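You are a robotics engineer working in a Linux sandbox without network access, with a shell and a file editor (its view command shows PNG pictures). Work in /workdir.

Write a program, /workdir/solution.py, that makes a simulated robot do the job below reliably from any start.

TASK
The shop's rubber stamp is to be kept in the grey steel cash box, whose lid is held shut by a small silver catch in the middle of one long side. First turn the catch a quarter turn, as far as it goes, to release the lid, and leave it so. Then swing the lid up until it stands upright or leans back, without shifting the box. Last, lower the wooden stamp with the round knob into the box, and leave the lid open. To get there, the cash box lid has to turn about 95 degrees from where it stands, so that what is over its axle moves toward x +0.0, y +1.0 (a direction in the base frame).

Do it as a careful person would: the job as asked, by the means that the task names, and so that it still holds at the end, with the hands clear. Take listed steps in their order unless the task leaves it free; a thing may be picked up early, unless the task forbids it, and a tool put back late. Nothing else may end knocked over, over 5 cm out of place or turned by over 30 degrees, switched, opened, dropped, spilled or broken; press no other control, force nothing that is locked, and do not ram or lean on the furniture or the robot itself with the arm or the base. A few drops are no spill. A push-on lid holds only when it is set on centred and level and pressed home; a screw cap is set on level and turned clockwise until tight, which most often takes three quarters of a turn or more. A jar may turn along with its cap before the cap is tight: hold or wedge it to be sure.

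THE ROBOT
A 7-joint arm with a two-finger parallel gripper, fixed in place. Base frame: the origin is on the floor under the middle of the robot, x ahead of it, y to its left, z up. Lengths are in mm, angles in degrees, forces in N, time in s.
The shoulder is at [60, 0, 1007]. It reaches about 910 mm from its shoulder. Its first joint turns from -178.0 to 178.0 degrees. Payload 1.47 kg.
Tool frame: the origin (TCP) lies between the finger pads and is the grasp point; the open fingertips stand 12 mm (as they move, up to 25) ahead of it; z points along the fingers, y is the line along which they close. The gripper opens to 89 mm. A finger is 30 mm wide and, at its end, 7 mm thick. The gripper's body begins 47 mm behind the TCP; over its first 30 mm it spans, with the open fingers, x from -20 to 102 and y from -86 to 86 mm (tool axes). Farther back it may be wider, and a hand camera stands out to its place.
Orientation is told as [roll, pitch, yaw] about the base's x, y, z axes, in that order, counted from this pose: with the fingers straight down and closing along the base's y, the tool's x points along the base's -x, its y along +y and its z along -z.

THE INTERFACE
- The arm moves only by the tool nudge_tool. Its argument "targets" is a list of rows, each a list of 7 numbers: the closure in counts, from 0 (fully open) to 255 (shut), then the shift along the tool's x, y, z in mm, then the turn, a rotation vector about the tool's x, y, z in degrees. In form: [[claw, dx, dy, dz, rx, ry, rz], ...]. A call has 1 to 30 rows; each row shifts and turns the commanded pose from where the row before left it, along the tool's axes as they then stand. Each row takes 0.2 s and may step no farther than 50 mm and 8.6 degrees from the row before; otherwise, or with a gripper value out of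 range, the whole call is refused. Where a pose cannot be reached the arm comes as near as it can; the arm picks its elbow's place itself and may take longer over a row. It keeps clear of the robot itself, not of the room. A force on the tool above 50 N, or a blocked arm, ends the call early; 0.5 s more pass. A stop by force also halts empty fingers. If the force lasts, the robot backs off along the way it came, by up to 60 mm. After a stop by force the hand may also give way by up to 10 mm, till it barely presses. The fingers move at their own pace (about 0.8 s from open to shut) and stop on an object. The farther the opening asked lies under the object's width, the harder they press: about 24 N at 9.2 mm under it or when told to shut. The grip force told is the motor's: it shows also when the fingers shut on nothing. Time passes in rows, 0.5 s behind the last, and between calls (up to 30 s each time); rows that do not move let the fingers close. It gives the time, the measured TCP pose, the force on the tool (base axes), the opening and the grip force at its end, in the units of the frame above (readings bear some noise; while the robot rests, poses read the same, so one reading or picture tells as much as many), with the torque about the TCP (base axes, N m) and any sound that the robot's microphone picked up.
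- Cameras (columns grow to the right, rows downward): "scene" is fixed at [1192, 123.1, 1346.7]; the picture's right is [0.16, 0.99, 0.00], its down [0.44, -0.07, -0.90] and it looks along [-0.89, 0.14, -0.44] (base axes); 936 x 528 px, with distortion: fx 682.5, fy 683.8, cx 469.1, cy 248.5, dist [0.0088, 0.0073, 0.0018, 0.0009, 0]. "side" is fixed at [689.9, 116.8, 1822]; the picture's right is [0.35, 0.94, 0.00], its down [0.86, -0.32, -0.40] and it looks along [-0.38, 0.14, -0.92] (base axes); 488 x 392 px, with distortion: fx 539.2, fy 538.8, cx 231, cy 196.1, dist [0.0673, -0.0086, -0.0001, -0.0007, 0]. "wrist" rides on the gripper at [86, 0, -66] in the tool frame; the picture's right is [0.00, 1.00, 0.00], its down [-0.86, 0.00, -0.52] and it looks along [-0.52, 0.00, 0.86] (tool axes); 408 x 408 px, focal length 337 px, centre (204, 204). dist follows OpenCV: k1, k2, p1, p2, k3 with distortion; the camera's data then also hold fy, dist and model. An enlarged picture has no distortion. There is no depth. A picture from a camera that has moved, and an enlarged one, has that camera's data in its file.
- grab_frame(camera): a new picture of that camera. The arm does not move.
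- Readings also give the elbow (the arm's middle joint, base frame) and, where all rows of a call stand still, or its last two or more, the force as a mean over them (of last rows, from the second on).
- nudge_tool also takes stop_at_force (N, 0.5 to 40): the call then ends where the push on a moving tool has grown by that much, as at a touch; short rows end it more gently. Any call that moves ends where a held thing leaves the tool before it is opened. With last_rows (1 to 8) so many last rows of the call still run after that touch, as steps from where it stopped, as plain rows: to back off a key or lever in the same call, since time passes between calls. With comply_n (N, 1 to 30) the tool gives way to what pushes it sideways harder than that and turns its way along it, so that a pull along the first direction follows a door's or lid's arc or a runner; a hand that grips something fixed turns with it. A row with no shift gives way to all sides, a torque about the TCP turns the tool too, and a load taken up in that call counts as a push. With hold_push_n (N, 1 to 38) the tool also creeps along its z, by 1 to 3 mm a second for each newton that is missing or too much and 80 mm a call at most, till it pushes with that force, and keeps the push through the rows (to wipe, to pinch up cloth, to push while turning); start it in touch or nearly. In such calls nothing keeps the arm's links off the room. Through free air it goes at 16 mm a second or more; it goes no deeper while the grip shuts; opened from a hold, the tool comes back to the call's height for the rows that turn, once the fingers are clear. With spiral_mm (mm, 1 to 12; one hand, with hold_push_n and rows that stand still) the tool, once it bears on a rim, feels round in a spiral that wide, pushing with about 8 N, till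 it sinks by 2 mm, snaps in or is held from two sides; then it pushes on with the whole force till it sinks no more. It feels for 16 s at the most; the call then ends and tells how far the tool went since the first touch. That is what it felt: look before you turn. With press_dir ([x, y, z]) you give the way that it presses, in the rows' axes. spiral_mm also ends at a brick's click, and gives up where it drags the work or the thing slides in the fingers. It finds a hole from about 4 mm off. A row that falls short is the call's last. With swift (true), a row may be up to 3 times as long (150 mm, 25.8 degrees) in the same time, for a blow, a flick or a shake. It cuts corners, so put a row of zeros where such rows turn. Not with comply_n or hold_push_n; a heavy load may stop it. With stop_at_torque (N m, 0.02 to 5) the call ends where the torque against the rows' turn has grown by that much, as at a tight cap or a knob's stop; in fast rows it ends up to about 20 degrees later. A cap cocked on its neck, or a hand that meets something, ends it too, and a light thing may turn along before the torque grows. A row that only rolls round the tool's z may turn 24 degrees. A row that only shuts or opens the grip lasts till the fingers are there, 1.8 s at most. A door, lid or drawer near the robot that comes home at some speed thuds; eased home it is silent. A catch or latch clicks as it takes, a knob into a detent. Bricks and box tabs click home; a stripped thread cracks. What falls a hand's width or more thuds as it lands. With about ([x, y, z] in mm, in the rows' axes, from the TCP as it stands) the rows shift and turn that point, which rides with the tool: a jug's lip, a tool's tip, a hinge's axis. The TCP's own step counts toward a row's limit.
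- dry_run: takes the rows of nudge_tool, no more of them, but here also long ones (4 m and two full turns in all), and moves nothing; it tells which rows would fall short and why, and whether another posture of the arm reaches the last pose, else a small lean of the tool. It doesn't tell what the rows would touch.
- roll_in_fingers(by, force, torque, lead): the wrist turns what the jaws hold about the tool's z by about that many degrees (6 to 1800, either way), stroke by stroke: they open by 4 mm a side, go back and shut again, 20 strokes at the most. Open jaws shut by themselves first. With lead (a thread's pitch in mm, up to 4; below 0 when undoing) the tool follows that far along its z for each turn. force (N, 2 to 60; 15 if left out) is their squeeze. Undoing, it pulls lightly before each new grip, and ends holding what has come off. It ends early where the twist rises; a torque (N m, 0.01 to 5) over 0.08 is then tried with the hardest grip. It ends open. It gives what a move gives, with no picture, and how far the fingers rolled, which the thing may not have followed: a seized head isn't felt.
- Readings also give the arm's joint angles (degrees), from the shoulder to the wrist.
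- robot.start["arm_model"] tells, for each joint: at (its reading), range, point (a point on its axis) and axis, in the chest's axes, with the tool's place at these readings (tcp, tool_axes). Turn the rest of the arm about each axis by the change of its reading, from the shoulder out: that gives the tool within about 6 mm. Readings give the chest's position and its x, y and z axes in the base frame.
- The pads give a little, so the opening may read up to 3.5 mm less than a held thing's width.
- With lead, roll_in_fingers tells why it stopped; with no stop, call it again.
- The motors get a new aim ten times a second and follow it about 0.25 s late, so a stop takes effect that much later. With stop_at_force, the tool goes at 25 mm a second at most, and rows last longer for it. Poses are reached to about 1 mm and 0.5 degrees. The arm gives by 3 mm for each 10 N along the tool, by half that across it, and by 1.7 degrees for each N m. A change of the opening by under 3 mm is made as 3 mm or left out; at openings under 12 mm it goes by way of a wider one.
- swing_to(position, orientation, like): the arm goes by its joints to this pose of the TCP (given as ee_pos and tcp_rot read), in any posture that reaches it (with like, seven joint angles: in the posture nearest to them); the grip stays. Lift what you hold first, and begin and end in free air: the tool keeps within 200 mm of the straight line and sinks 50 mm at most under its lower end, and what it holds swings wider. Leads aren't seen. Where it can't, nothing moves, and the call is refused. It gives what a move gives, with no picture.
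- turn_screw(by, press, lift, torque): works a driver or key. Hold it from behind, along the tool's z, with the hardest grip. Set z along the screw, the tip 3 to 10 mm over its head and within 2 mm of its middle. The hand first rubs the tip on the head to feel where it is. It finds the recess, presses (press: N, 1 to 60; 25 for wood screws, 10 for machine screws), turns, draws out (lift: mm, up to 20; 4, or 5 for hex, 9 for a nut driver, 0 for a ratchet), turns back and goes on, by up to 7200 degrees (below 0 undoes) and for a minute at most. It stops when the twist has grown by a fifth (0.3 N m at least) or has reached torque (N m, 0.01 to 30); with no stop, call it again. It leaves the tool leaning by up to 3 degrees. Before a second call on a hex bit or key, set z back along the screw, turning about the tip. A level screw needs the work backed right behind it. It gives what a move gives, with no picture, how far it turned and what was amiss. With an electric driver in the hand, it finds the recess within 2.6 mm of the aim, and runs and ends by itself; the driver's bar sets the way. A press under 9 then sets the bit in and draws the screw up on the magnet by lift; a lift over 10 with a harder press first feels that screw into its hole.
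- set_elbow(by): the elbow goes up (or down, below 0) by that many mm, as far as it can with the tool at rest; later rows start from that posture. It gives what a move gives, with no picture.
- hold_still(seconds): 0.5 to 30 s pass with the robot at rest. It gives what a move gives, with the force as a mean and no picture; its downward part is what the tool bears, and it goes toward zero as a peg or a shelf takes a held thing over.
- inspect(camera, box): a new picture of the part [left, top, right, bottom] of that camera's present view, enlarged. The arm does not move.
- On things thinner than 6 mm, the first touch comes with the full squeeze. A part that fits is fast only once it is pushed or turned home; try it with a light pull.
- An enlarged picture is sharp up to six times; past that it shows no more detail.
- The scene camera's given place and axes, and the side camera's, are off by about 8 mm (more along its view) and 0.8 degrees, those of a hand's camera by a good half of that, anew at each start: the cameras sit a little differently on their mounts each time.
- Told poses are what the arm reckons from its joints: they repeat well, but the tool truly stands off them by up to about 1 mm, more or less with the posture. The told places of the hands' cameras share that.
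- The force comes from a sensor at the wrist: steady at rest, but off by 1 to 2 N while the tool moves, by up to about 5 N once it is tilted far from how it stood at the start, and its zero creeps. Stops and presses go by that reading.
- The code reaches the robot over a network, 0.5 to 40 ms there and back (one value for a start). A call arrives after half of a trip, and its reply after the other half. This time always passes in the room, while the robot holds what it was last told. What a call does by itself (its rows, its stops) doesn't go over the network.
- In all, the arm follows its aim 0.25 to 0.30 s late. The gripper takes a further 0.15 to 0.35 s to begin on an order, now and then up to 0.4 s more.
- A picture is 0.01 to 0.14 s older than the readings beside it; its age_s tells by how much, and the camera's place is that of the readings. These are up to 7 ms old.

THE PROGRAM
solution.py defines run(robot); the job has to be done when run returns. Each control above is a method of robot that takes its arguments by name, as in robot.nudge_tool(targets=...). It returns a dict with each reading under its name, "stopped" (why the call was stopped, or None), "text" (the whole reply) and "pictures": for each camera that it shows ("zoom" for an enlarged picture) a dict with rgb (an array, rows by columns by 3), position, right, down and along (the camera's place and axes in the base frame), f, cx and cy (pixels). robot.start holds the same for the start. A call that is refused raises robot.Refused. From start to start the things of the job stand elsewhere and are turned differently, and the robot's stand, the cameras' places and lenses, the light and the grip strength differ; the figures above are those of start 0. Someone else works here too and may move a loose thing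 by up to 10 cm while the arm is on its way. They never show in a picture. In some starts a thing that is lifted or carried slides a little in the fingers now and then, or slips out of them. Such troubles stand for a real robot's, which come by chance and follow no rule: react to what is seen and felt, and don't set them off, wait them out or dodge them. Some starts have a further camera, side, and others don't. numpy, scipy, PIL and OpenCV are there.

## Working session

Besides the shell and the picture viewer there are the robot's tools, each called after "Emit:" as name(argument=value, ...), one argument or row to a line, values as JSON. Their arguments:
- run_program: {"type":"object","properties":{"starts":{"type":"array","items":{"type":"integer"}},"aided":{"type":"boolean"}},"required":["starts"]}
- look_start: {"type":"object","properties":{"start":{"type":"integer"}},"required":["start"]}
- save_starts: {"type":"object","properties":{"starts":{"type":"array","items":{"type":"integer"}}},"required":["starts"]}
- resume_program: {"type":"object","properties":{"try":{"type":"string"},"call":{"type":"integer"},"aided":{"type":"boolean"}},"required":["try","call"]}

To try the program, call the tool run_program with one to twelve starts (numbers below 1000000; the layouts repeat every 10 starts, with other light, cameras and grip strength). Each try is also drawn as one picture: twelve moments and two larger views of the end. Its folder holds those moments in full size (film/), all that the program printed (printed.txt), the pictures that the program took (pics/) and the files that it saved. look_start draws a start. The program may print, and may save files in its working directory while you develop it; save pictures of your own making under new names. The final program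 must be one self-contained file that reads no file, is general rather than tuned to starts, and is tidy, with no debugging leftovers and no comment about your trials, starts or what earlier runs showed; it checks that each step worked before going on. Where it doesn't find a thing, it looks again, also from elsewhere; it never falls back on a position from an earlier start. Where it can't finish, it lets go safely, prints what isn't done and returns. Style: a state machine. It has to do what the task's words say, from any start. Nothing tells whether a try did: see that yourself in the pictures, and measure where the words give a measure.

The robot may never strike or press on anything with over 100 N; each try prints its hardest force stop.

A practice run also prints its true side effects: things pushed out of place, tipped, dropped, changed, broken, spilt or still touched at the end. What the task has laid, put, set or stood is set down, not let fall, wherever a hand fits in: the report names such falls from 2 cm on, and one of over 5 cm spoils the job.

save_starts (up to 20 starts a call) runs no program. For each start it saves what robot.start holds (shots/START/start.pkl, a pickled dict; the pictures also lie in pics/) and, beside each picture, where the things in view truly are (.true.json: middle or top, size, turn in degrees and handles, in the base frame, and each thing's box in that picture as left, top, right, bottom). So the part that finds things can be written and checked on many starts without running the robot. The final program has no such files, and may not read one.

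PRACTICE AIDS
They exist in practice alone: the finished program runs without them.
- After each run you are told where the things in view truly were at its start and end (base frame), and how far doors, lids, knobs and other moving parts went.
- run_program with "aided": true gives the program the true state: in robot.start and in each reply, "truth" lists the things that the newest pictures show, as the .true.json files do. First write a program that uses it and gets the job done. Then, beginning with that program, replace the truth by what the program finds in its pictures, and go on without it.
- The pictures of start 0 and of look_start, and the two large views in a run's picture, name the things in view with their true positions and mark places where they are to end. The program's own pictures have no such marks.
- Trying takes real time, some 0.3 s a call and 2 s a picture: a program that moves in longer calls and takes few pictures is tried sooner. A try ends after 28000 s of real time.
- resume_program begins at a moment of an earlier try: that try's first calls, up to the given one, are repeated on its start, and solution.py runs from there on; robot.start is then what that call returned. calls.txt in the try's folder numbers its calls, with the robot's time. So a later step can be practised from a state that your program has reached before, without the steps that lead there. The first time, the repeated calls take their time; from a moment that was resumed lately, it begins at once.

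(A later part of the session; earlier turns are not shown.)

View /workdir/dev/m_a.png

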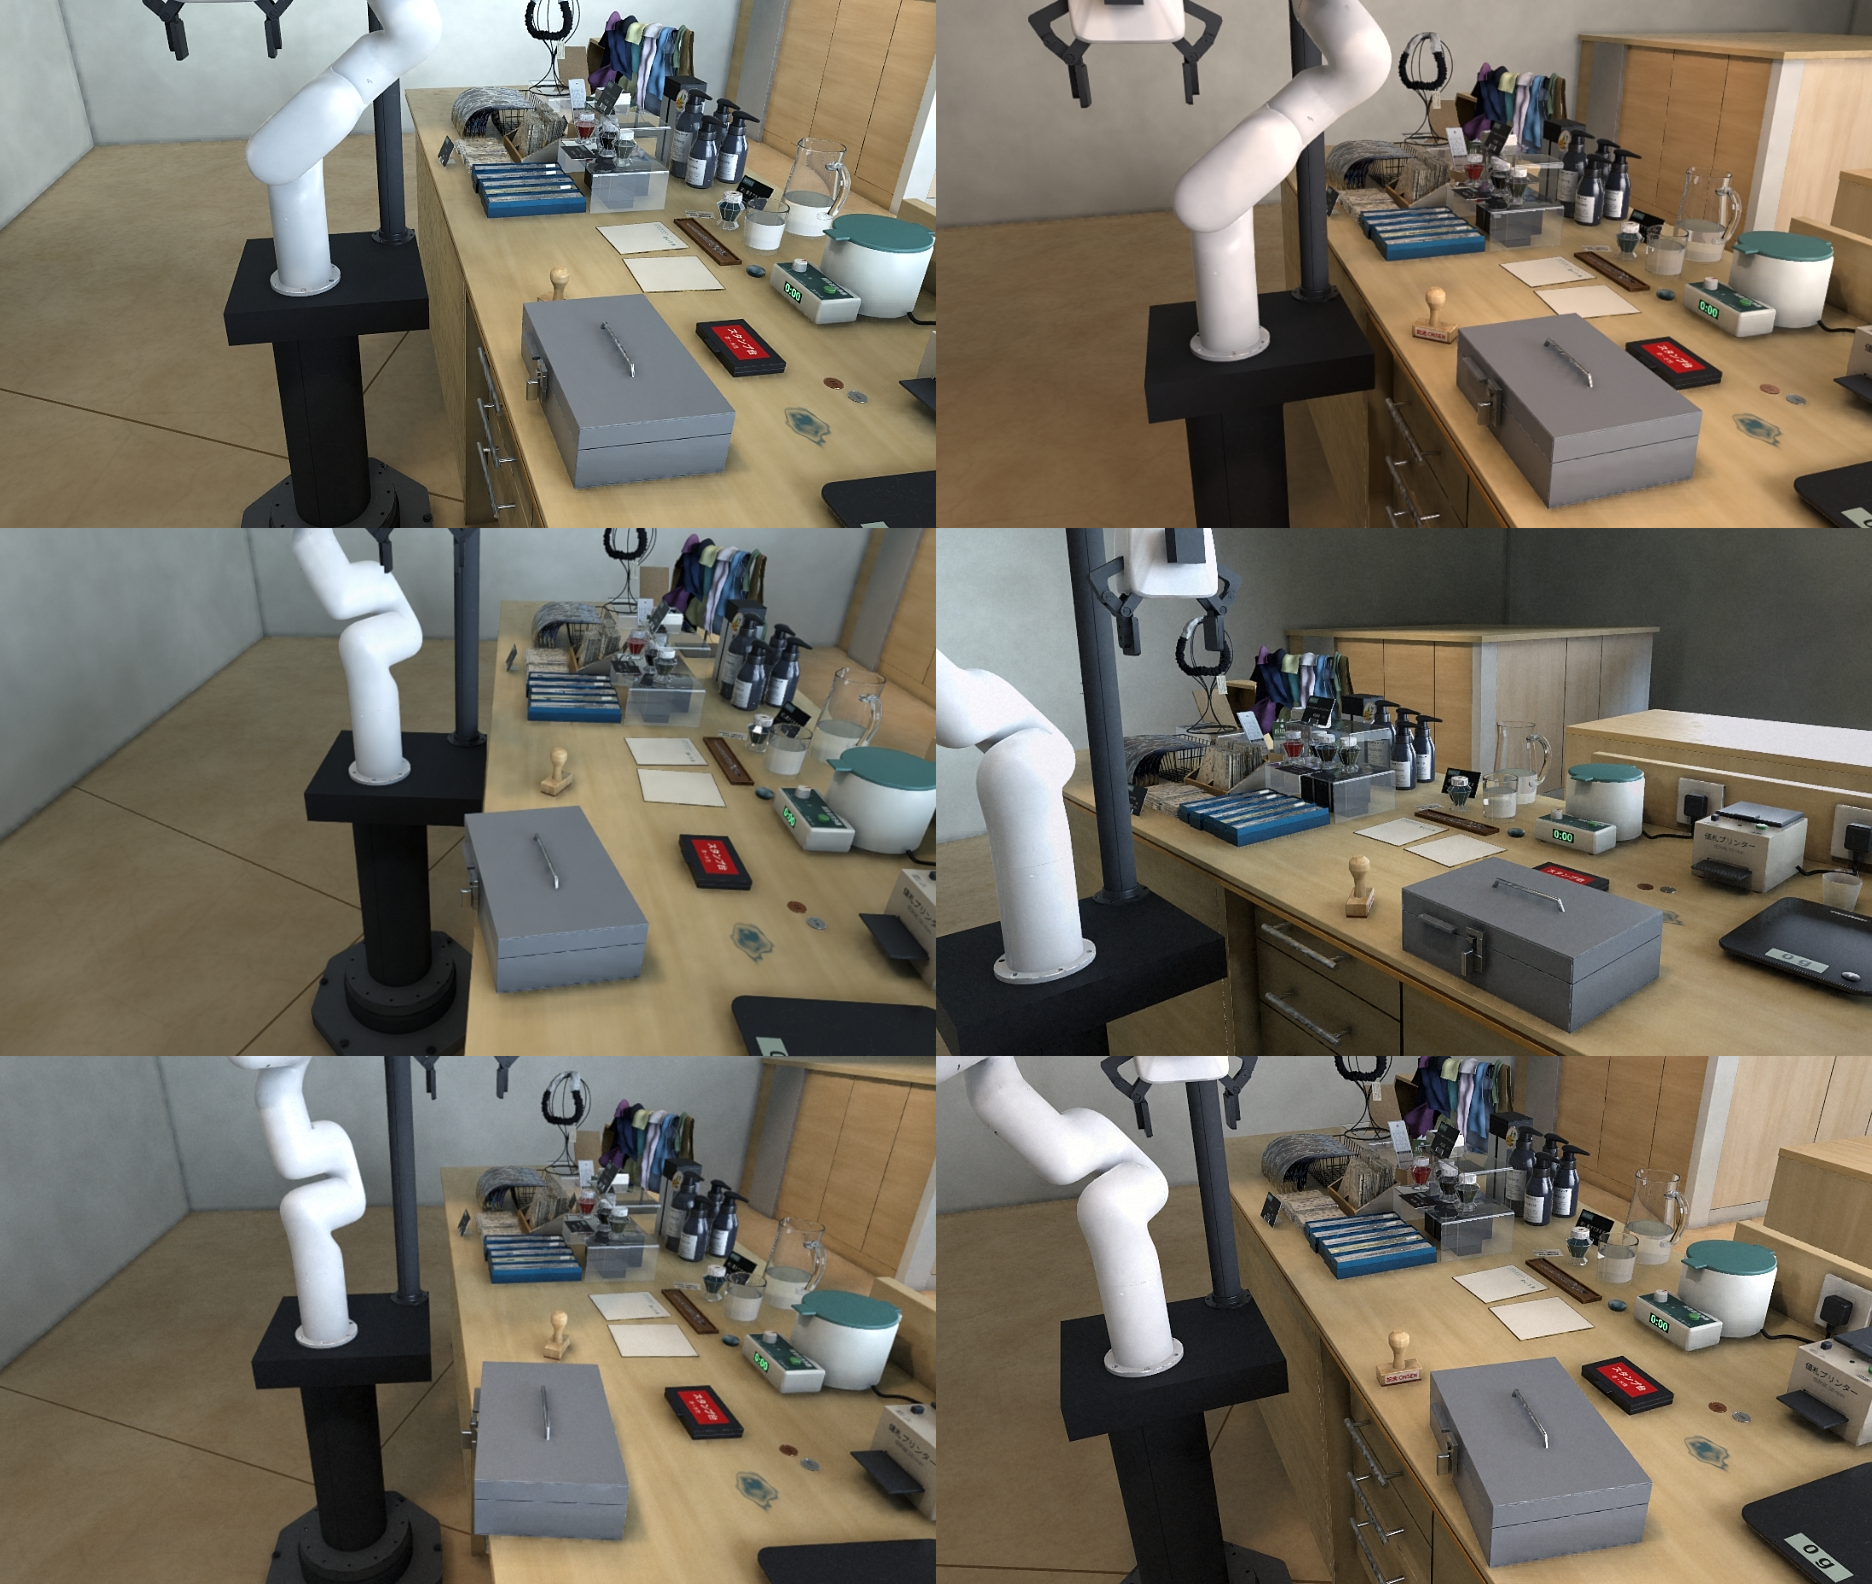

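View /workdir/dev/m_b.png

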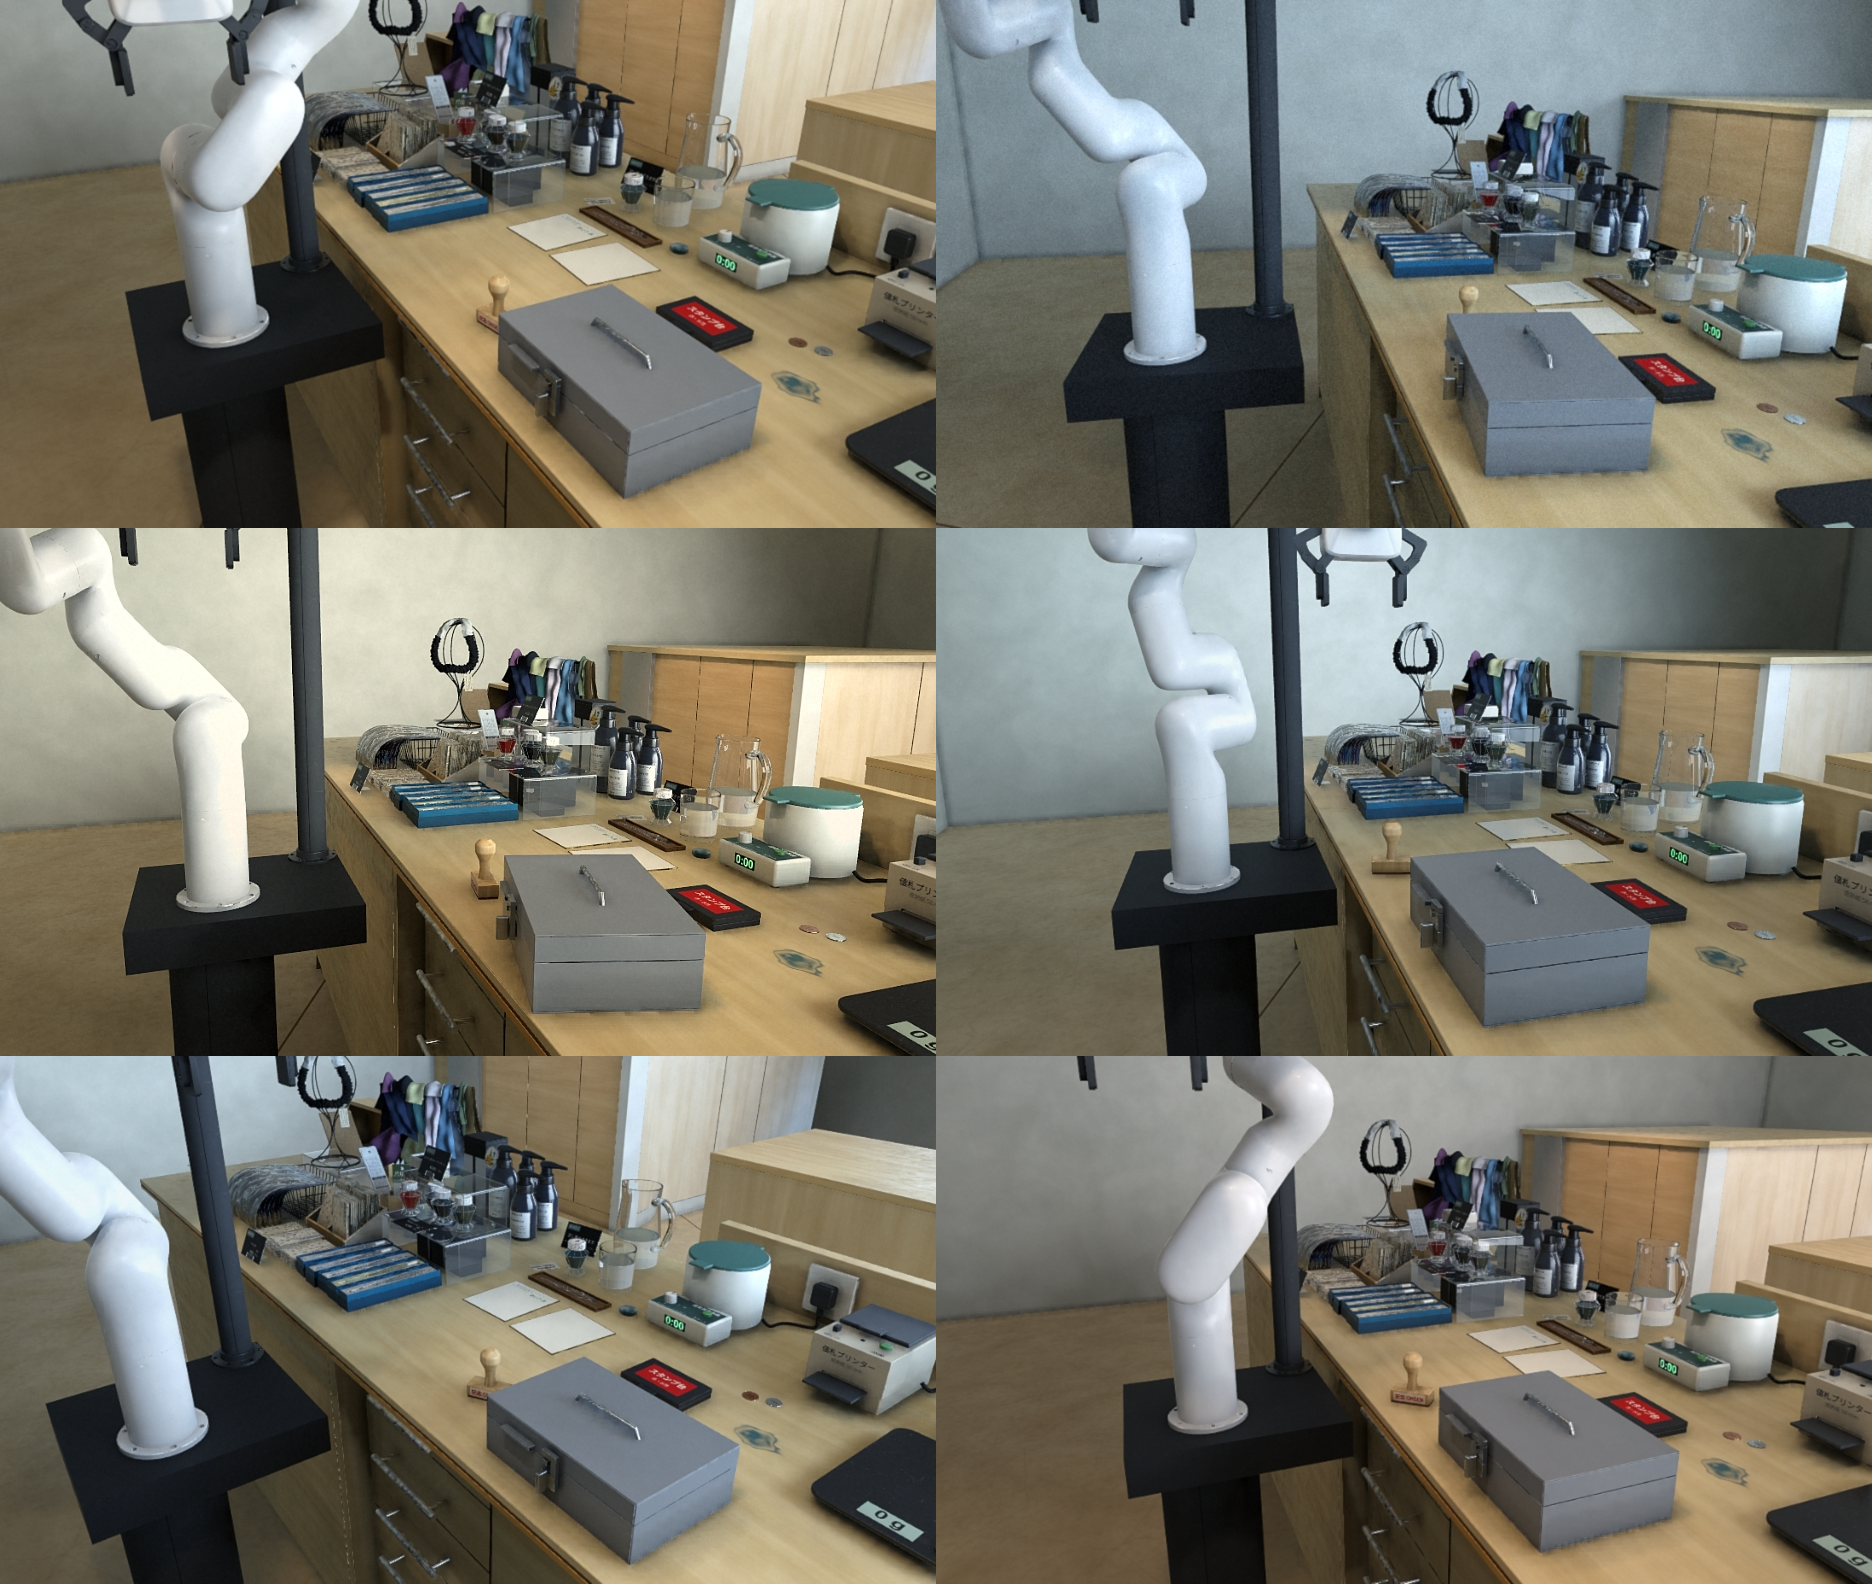

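View /workdir/dev/m_s.png

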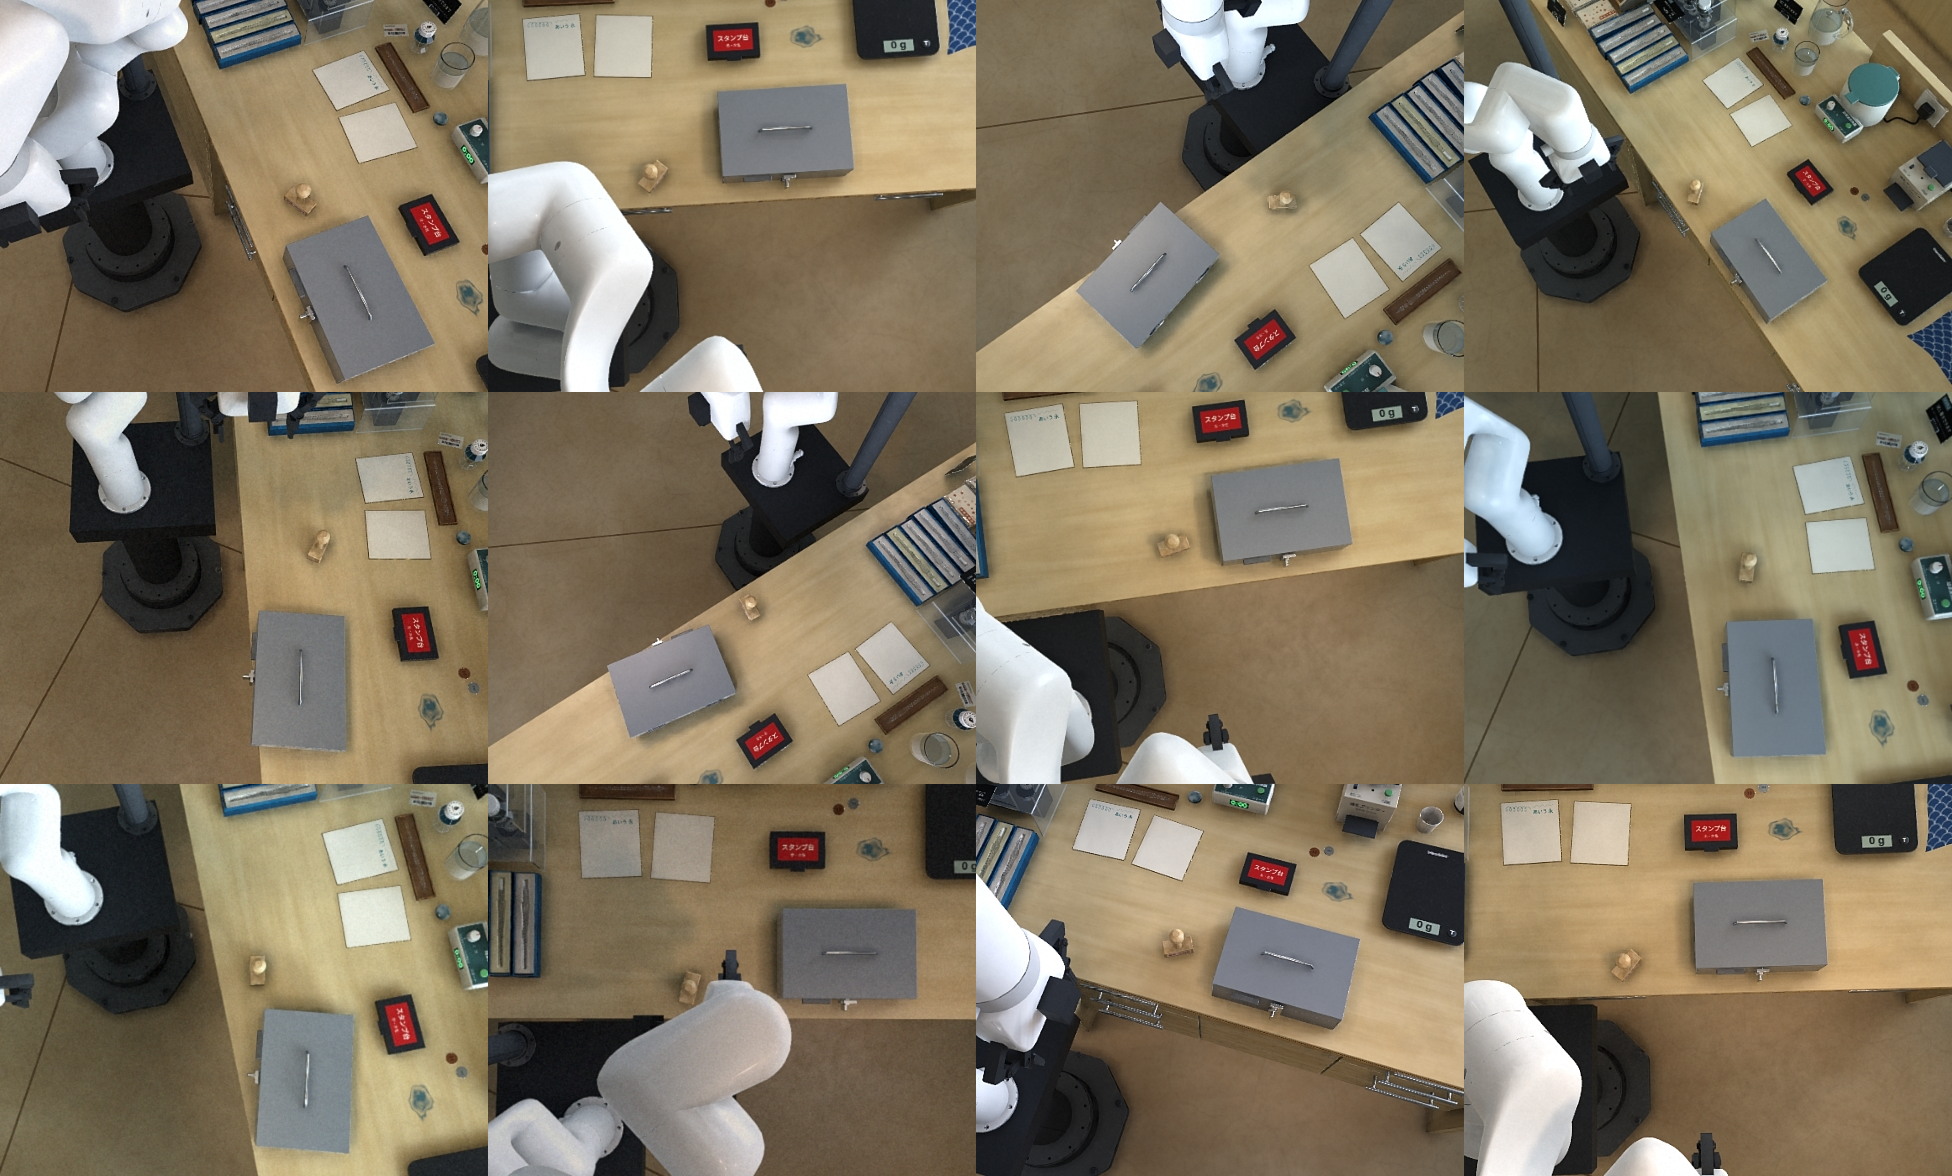

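```bash
cd /workdir; cat > dev/tr.py <<'E'
import json,sys,glob,numpy as np
for i in sorted(int(x.split('/')[1]) for x in glob.glob('shots/*')):
    T={}
    for f in glob.glob(f'shots/{i}/pics/*.true.json'):
        for t in json.load(open(f))['things']: T[t['name']]=t
    c=T['cash box catch'];s=T.get('souvenir stamp')
    print(i,c['pivot'],c['axis'],c['now'],c['shut_open'],s and (s['centre'],s['yaw'],s['size']),[k for k in T if k not in('cash box catch','cash box lid','souvenir stamp')],len(glob.glob(f'shots/{i}/pics/*.png')))
E
python3 dev/tr.py
cat > solution.py <<'E'
import numpy as np
def run(robot):
    T={t['name']:t for t in robot.start['truth']} if isinstance(robot.start['truth'],list) else robot.start['truth']
    print(robot.start['truth'])
    p=robot.start['pictures']['scene']
    def proj(P):
        d=np.array(P)-p['position']
        return p['cx']+p['f']*(d@p['right'])/(d@p['along']),p['cy']+p['f']*(d@p['down'])/(d@p['along'])
    for P,r in ((T['cash box catch']['centre'],45),(T['cash box catch']['centre'],90),(T['cash box lid']['centre'],70),(T['cash box lid']['centre'],160),(T['souvenir stamp']['centre'],50)):
        u,v=proj(P)
        o=robot.inspect(camera='scene',box=[int(u-r),int(v-r),int(u+r),int(min(527,v+r))])
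        print(o['text'],{a:(b if a!='rgb' else b.shape) for a,b in o['pictures']['zoom'].items()})
E
```

```text
0 [560.0, 310.0, 836.0] [0.0, 1.0, 0.0] 0.0 [0.0, 90.0] ([339.0, 395.0, 839.0], 29.0, [62.0, 30.0, 78.0]) [] 3
1 [510.0, 260.0, 836.0] [0.0, 1.0, 0.0] 0.0 [0.0, 90.0] ([246.0, 286.0, 839.0], 49.0, [62.0, 30.0, 78.0]) [] 3
2 [562.0, 224.0, 836.0] [-0.21, 0.98, 0.0] 0.0 [0.0, 90.0] ([212.0, 351.0, 839.0], -33.0, [62.0, 30.0, 78.0]) [] 3
3 [587.0, 289.0, 836.0] [0.01, 1.0, 0.0] 0.0 [0.0, 90.0] ([329.0, 339.0, 839.0], 131.0, [62.0, 30.0, 78.0]) [] 3
4 [550.0, 270.0, 836.0] [0.13, 0.99, 0.0] 0.0 [0.0, 90.0] ([270.0, 440.0, 839.0], -29.0, [62.0, 30.0, 78.0]) [] 3
5 [614.0, 298.0, 836.0] [0.18, 0.98, 0.0] 0.0 [0.0, 90.0] ([375.0, 332.0, 839.0], 84.0, [62.0, 30.0, 78.0]) [] 3
6 [560.0, 260.0, 836.0] [0.0, 1.0, 0.0] 0.0 [0.0, 90.0] ([343.0, 319.0, 839.0], 11.0, [62.0, 30.0, 78.0]) [] 3
7 [465.0, 372.0, 836.0] [0.11, 0.99, 0.0] 0.0 [0.0, 90.0] ([219.0, 460.0, 839.0], -17.0, [62.0, 30.0, 78.0]) [] 3
8 [517.0, 309.0, 836.0] [0.27, 0.96, 0.0] 0.0 [0.0, 90.0] ([312.0, 356.0, 839.0], -10.0, [62.0, 30.0, 78.0]) [] 3
9 [560.0, 260.0, 836.0] [0.0, 1.0, 0.0] 0.0 [0.0, 90.0] ([260.0, 286.0, 839.0], -104.0, [62.0, 30.0, 78.0]) [] 3
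10 [560.0, 310.0, 836.0] [0.0, 1.0, 0.0] 0.0 [0.0, 90.0] ([339.0, 395.0, 839.0], 29.0, [62.0, 30.0, 78.0]) [] 3
11 [510.0, 260.0, 836.0] [0.0, 1.0, 0.0] 0.0 [0.0, 90.0] ([246.0, 286.0, 839.0], 49.0, [62.0, 30.0, 78.0]) [] 3
12 [562.0, 224.0, 836.0] [-0.21, 0.98, 0.0] 0.0 [0.0, 90.0] ([212.0, 351.0, 839.0], -33.0, [62.0, 30.0, 78.0]) [] 3
13 [587.0, 289.0, 836.0] [0.01, 1.0, 0.0] 0.0 [0.0, 90.0] ([329.0, 339.0, 839.0], 131.0, [62.0, 30.0, 78.0]) [] 3
14 [550.0, 270.0, 836.0] [0.13, 0.99, 0.0] 0.0 [0.0, 90.0] ([270.0, 440.0, 839.0], -29.0, [62.0, 30.0, 78.0]) [] 3
15 [614.0, 298.0, 836.0] [0.18, 0.98, 0.0] 0.0 [0.0, 90.0] ([375.0, 332.0, 839.0], 84.0, [62.0, 30.0, 78.0]) [] 3
16 [560.0, 260.0, 836.0] [0.0, 1.0, 0.0] 0.0 [0.0, 90.0] ([343.0, 319.0, 839.0], 11.0, [62.0, 30.0, 78.0]) ['ink bottle cap', 'ink bottle', 'price card', 'glass pen', 'pen box', 'pen box lid', 'writing board', 'acrylic riser', 'ink carton'] 3
17 [465.0, 372.0, 836.0] [0.11, 0.99, 0.0] 0.0 [0.0, 90.0] ([219.0, 460.0, 839.0], -17.0, [62.0, 30.0, 78.0]) [] 3
18 [517.0, 309.0, 836.0] [0.27, 0.96, 0.0] 0.0 [0.0, 90.0] ([312.0, 356.0, 839.0], -10.0, [62.0, 30.0, 78.0]) [] 3
19 [560.0, 260.0, 836.0] [0.0, 1.0, 0.0] 0.0 [0.0, 90.0] ([260.0, 286.0, 839.0], -104.0, [62.0, 30.0, 78.0]) [] 3
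```

Emit:
run_program(
  starts=[15],
  aided=true,
)

```text
start 15: the program ran to its end; ended at 0 s after 5 calls; force stops 0; side effects: none; picture: runs/002_start15/film.png
truly, at the start (base frame, mm): cash box catch middle [617.0, 294.0, 844.0], turned to 0.0 degrees (shut 0.0, open 90.0); cash box lid middle [629.0, 384.0, 876.0], turned to -0.0 degrees (shut 0.0, open 105.0); souvenir stamp middle [375.0, 332.0, 839.0], turned 84.0 degrees
truly, at the end (base frame, mm): cash box catch middle [617.0, 294.0, 844.0], turned to 0.0 degrees (shut 0.0, open 90.0); cash box lid middle [629.0, 384.0, 876.0], turned to -0.0 degrees (shut 0.0, open 105.0); souvenir stamp middle [375.0, 332.0, 839.0], turned 84.0 degrees
truly, parts that move: cash box catch turns from 0 (shut) to 90 (open) degrees: 0 at the start, 0 to 0 on the way, 0 at the end; cash box lid turns from 0 (shut) to 105 (open) degrees: -0 at the start, -0 to -0 on the way, -0 at the end
[{'name': 'cash box catch', 'centre': [617.0, 294.0, 844.0], 'handles': [[613.0, 288.0, 836.0]], 'moves': 'turns', 'axis': [0.18, 0.98, 0.0], 'pivot': [614.0, 298.0, 836.0], 'now': 0.0, 'shut_open': [0.0, 90.0]}, {'name': 'cash box lid', 'centre': [629.0, 384.0, 876.0], 'handles': [[558.0, 307.0, 859.0]], 'moves': 'turns', 'axis': [-0.98, 0.18, 0.0], 'pivot': [647.0, 471.0, 853.0], 'now': -0.0, 'shut_open': [0.0, 105.0]}, {'name': 'souvenir stamp', 'centre': [375.0, 332.0, 839.0], 'size': [62.0, 30.0, 78.0], 'yaw': 84.0, 'tilt': 0, 'foot_top_z': [800.0, 878.0]}]
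5.87 times; it has an f, cx and cy of its own {'position': array([ 876.3, -465.3, 1217.8]), 'right': array([0.8534, 0.5212, 0.    ]), 'down': array([ 0.1206, -0.1975, -0.9728]), 'along': array([-0.507 ,  0.8303, -0.2315]), 'f': 4330.0, 'cx': -415.1, 'cy': -662.8, 'age_s': 0.1, 'rgb': (526, 936, 3)}
2.93 times; it has an f, cx and cy of its own {'position': array([ 876.3, -465.3, 1217.8]), 'right': array([0.8534, 0.5212, 0.    ]), 'down': array([ 0.1206, -0.1975, -0.9728]), 'along': array([-0.507 ,  0.8303, -0.2315]), 'f': 2166.1, 'cx': 26.3, 'cy': -199.8, 'age_s': 0.12, 'rgb': (526, 936, 3)}
3.77 times; it has an f, cx and cy of its own {'position': array([ 876.3, -465.3, 1217.8]), 'right': array([0.8534, 0.5212, 0.    ]), 'down': array([ 0.1206, -0.1975, -0.9728]), 'along': array([-0.507 ,  0.8303, -0.2315]), 'f': 2781.0, 'cx': -238.3, 'cy': -147.7, 'age_s': 0.073, 'rgb': (526, 936, 3)}
1.65 times; it has an f, cx and cy of its own {'position': array([ 876.3, -465.3, 1217.8]), 'right': array([0.8534, 0.5212, 0.    ]), 'down': array([ 0.1206, -0.1975, -0.9728]), 'along': array([-0.507 ,  0.8303, -0.2315]), 'f': 1218.0, 'cx': 159.0, 'cy': 83.2, 'age_s': 0.103, 'rgb': (526, 936, 3)}
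5.28 times; it has an f, cx and cy of its own {'position': array([ 876.3, -465.3, 1217.8]), 'right': array([0.8534, 0.5212, 0.    ]), 'down': array([ 0.1206, -0.1975, -0.9728]), 'along': array([-0.507 ,  0.8303, -0.2315]), 'f': 3896.7, 'cx': 516.0, 'cy': -318.5, 'age_s': 0.123, 'rgb': (526, 936, 3)}
```

```bash
cd /workdir; ls -R runs/002_start15; cat runs/002_start15/calls.txt; cat > dev/grid.py <<'E'
import cv2,numpy as np,sys
out,cols=sys.argv[1],int(sys.argv[2]); fs=sys.argv[3:]
ims=[cv2.imread(f) for f in fs]
h=max(i.shape[0] for i in ims);w=max(i.shape[1] for i in ims)
rows=-(-len(ims)//cols)
G=np.zeros((rows*h,cols*w,3),np.uint8)
for k,i in enumerate(ims):
    s=min(h/i.shape[0],w/i.shape[1]); i=cv2.resize(i,None,fx=s,fy=s,interpolation=cv2.INTER_CUBIC)[:h,:w].copy()
    cv2.putText(i,fs[k].replace('runs/','').replace('pics/','')[-34:],(3,12),0,.42,(0,255,255),1)
    G[k//cols*h:k//cols*h+i.shape[0],k%cols*w:k%cols*w+i.shape[1]]=i
s=min(1,1900/G.shape[1],1900/G.shape[0])
cv2.imwrite(out,cv2.resize(G,None,fx=s,fy=s,interpolation=cv2.INTER_AREA))
E
python3 dev/grid.py dev/g.png 2 runs/002_start15/pics/*zoom*.png; cat shots/16/pics/000_wrist.true.json
```

```text
runs/002_start15:
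calls.txt
film
film.png
pics
printed.txt
solution.py

runs/002_start15/film:
00_0s.png
01_0s.png
02_0s.png
03_0s.png
04_0s.png
05_0s.png
06_0s.png
07_0s.png
08_0s.png
09_0s.png
10_0s.png
11_0s.png

runs/002_start15/pics:
000_scene.json
000_scene.png
000_side.json
000_side.png
000_wrist.json
000_wrist.png
001_zoom.json
001_zoom.png
002_zoom.json
002_zoom.png
003_zoom.json
003_zoom.png
004_zoom.json
004_zoom.png
005_zoom.json
005_zoom.png
1 0.0 s inspect
2 0.1 s inspect
3 0.1 s inspect
4 0.1 s inspect
5 0.1 s inspect
{"time_s": 0.0, "things": [{"name": "cash box catch", "centre": [563.0, 257.0, 844.0], "handles": [[560.0, 250.0, 836.0]], "moves": "turns", "axis": [0.0, 1.0, 0.0], "pivot": [560.0, 260.0, 836.0], "now": 0.0, "shut_open": [0.0, 90.0], "box": [110, 340, 119, 366]}, {"name": "cash box lid", "centre": [558.0, 347.0, 876.0], "handles": [[503.0, 259.0, 859.0]], "moves": "turns", "axis": [-1.0, 0.0, 0.0], "pivot": [560.0, 436.0, 853.0], "now": -0.0, "shut_open": [0.0, 105.0], "box": [108, 301, 219, 405]}, {"name": "souvenir stamp", "centre": [343.0, 319.0, 839.0], "size": [62.0, 30.0, 78.0], "yaw": 11.0, "tilt": 0, "foot_top_z": [800.0, 878.0], "box": [127, 217, 158, 272]}, {"name": "ink bottle cap", "centre": [-80.0, 595.0, 946.0], "size": [34.0, 34.0, 14.0], "yaw": 10.0, "tilt": 0, "foot_top_z": [940.0, 953.0]}, {"name": "ink bottle", "centre": [-80.0, 595.0, 916.0], "size": [48.0, 51.0, 65.0], "yaw": 10.0, "tilt": 0, "foot_top_z": [884.0, 949.0]}, {"name": "price card", "centre": [-174.0, 590.0, 1002.0], "size": [97.0, 59.0, 1.0], "yaw": -3.0, "tilt": 65, "foot_top_z": [975.0, 1029.0]}, {"name": "glass pen", "centre": [-56.0, 408.0, 829.0], "size": [10.0, 10.0, 158.0], "yaw": 0.0, "tilt": 88, "foot_top_z": [821.0, 837.0]}, {"name": "ink bottle cap", "centre": [-141.0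, 586.0, 946.0], "size": [34.0, 34.0, 14.0], "yaw": 28.0, "tilt": 0, "foot_top_z": [940.0, 953.0]}, {"name": "pen box", "centre": [-56.0, 408.0, 817.0], "size": [40.0, 200.0, 32.0], "yaw": 0.0, "tilt": 0, "foot_top_z": [801.0, 833.0]}, {"name": "pen box lid", "centre": [-56.0, 408.0, 810.0], "size": [44.0, 204.0, 21.0], "yaw": 0.0, "tilt": 0, "foot_top_z": [800.0, 821.0]}, {"name": "writing board", "centre": [100.0, 575.0, 801.0], "size": [121.0, 136.0, 2.0], "yaw": 3.0, "tilt": 0, "foot_top_z": [800.0, 802.0], "box": [279, 6, 408, 122]}, {"name": "acrylic riser", "centre": [-151.0, 620.0, 928.0], "size": [225.0, 105.0, 88.0], "yaw": 0.0, "tilt": 0, "foot_top_z": [884.0, 972.0]}, {"name": "glass pen", "centre": [-101.0, 411.0, 829.0], "size": [10.0, 10.0, 158.0], "yaw": 0.0, "tilt": 88, "foot_top_z": [821.0, 837.0]}, {"name": "ink bottle", "centre": [-141.0, 586.0, 916.0], "size": [48.0, 51.0, 65.0], "yaw": 28.0, "tilt": 0, "foot_top_z": [884.0, 949.0]}, {"name": "pen box", "centre": [-101.0, 410.0, 817.0], "size": [40.0, 200.0, 32.0], "yaw": 0.0, "tilt": 0, "foot_top_z": [801.0, 833.0]}, {"name": "ink carton", "centre": [-69.0, 588.0, 837.0], "size": [52.0, 52.0, 75.0], "yaw": -1.0, "tilt": 0, "foot_top_z": [800.0, 875.0]}]}
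```

View /workdir/dev/g.png

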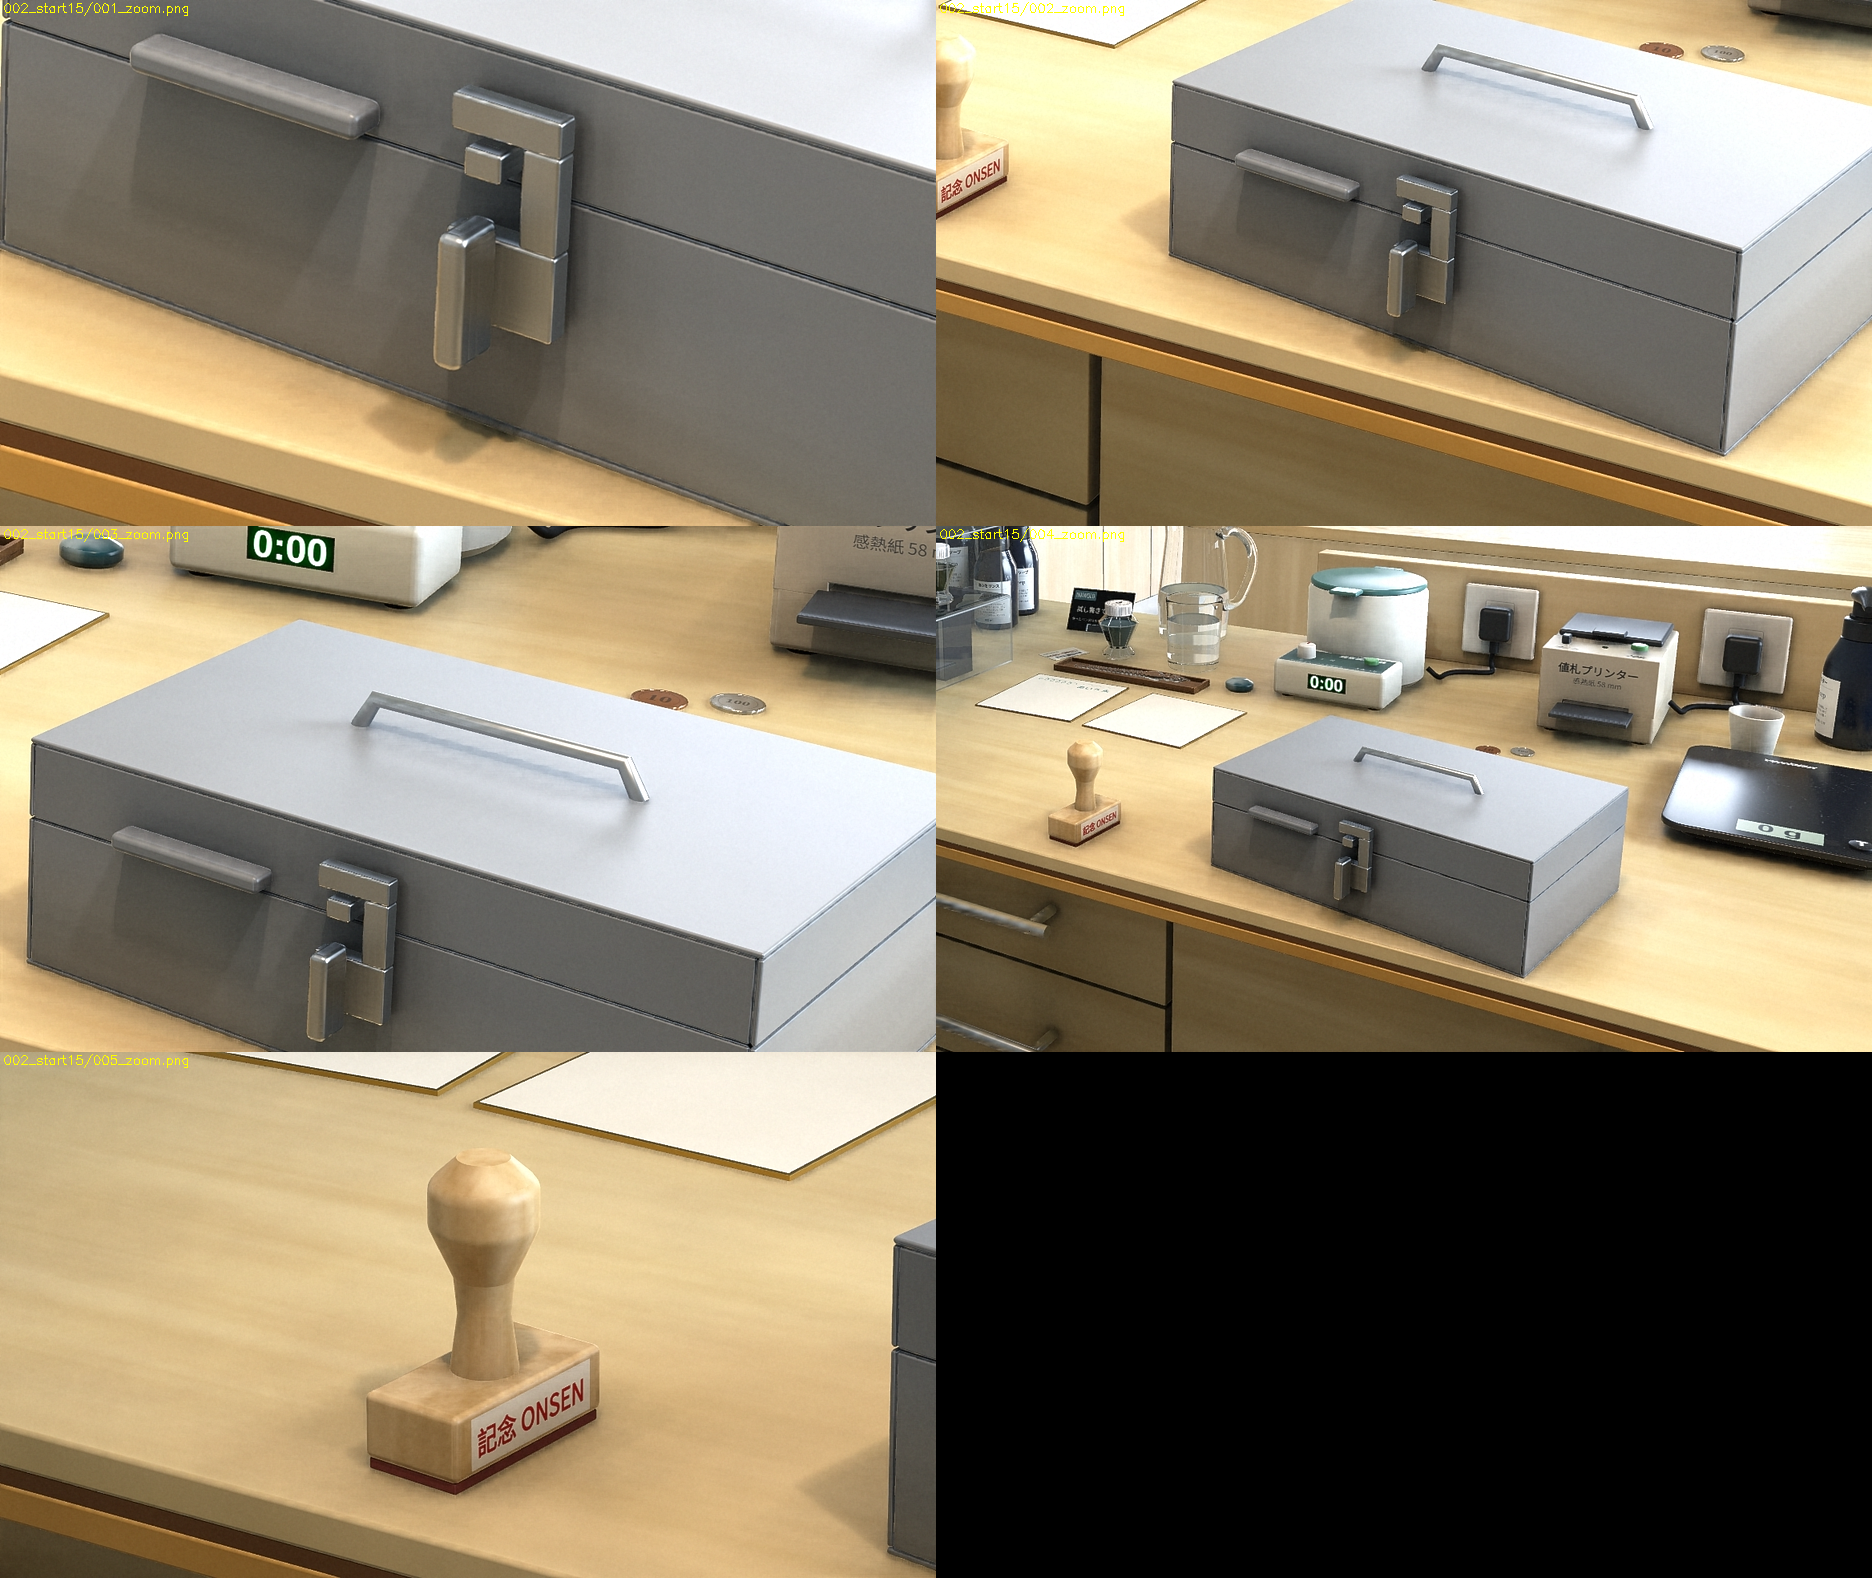

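```bash
cd /workdir; cat > dev/kin.py <<'E'
import pickle,numpy as np
from scipy.spatial.transform import Rotation as Rot
from scipy.optimize import least_squares
M=pickle.load(open('/workdir/shots/0/start.pkl','rb'))['arm_model']
P=np.array(M['point']);A=np.array(M['axis']);at=np.array(M['at']);lim=np.array(M['range'])
def fk(q):
    R=np.eye(3);t=np.array([0,0,1007.]);pts=[]
    for i in range(7):
        pts.append(R@P[i]+t)
        r=Rot.from_rotvec(A[i]*np.radians(q[i]-at[i])).as_matrix()
        t=t+R@(P[i]-r@P[i]);R=R@r
    return R@np.array(M['tcp'])+t,R@np.array(M['tool_axes']).T,np.array(pts)
def ik(p,R,q0,w=0.02):
    def f(q):
        a,b,_=fk(q)
        return np.r_[a-p,300*Rot.from_matrix(b@R.T).as_rotvec(),w*(q-q0)]
    r=least_squares(f,np.clip(q0,lim[:,0]+1,lim[:,1]-1),bounds=(lim[:,0],lim[:,1]))
    return r.x,np.linalg.norm(r.fun[:6])
def rot(ax,d): return Rot.from_rotvec(np.radians(d)*np.array(ax,float)).as_matrix()
if __name__=='__main__':
    np.set_printoptions(precision=0,suppress=True,linewidth=200)
    print(fk(np.zeros(7)))
    Rc=np.array([[0,0,1],[1,0,0],[0,1,0.]]).T
    rng=np.random.default_rng(0)
    for k in range(30):
        q,e=ik(np.array([560,285,836]),Rc,rng.uniform(lim[:,0],lim[:,1]))
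        if e<1:
            _,_,pts=fk(q);print(q,pts[3],pts[4])
E
python3 dev/kin.py
```

```text
(array([ -41.,   -0., 1889.]), array([[-1.,  0., -0.],
       [-0., -1.,  0.],
       [-0.,  0.,  1.]]), array([[  60.,    0., 1007.],
       [  60.,    0., 1007.],
       [  60.,   -0., 1300.],
       [ 113.,   -0., 1300.],
       [  35.,   -0., 1642.],
       [  35.,   -0., 1642.],
       [ -41.,   -0., 1739.]]))
[ 151.  -55. -140.  109.   73.   63. -151.] [ 306.  -97. 1143.] [523.  38. 903.]
[ -23.   89.   46.   69. -133.  -62.   44.] [346. -78. 978.] [613.  38. 781.]
[-60. 111.  77. 114. -20.  33. -95.] [ 238. -208.  890.] [484.  38. 842.]
[ 119. -116. -102.  113.  -29.   35.  -89.] [ 230. -202.  869.] [484.  38. 835.]
[  70.  108.  -76.  114. -163.  137.  -97.] [203. 240. 905.] [485.  38. 846.]
[ -11.   47.   18.  108.   86.   78. -154.] [ 307.  -30. 1170.] [526.  38. 904.]
[ -30.  103.   75.   65. -172.  -55.   66.] [329. -98. 926.] [629.  38. 805.]
[ 149. -116.  -82.   66.  155.  -56.   86.] [315. -94. 886.] [636.  38. 831.]
[ -32.   57.   43.  109.   70.   60. -150.] [ 305. -109. 1136.] [522.  38. 902.]
[ 149. -116.  -82.   66.  155.  -56.   86.] [315. -94. 886.] [636.  38. 831.]
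[  25.   48.  -24.  109.  106.  102. -151.] [ 296.   88. 1166.] [524.  38. 903.]
[ -52.   84.   68.  113.   31.   36. -130.] [ 281. -199. 1019.] [502.  38. 885.]
[ -27.   95.   59.   67. -150.  -57.   53.] [338. -92. 954.] [621.  38. 791.]
[ 12.  77. -12.  72. -76. -95.  33.] [ 353.   50. 1021.] [601.  38. 772.]
[-173.  -77.  175.   72.  -82.  -91.   31.] [ 355.   33. 1023.] [600.  38. 771.]
[ -27.   95.   58.   67. -149.  -57.   53.] [339. -91. 955.] [620.  38. 790.]
```

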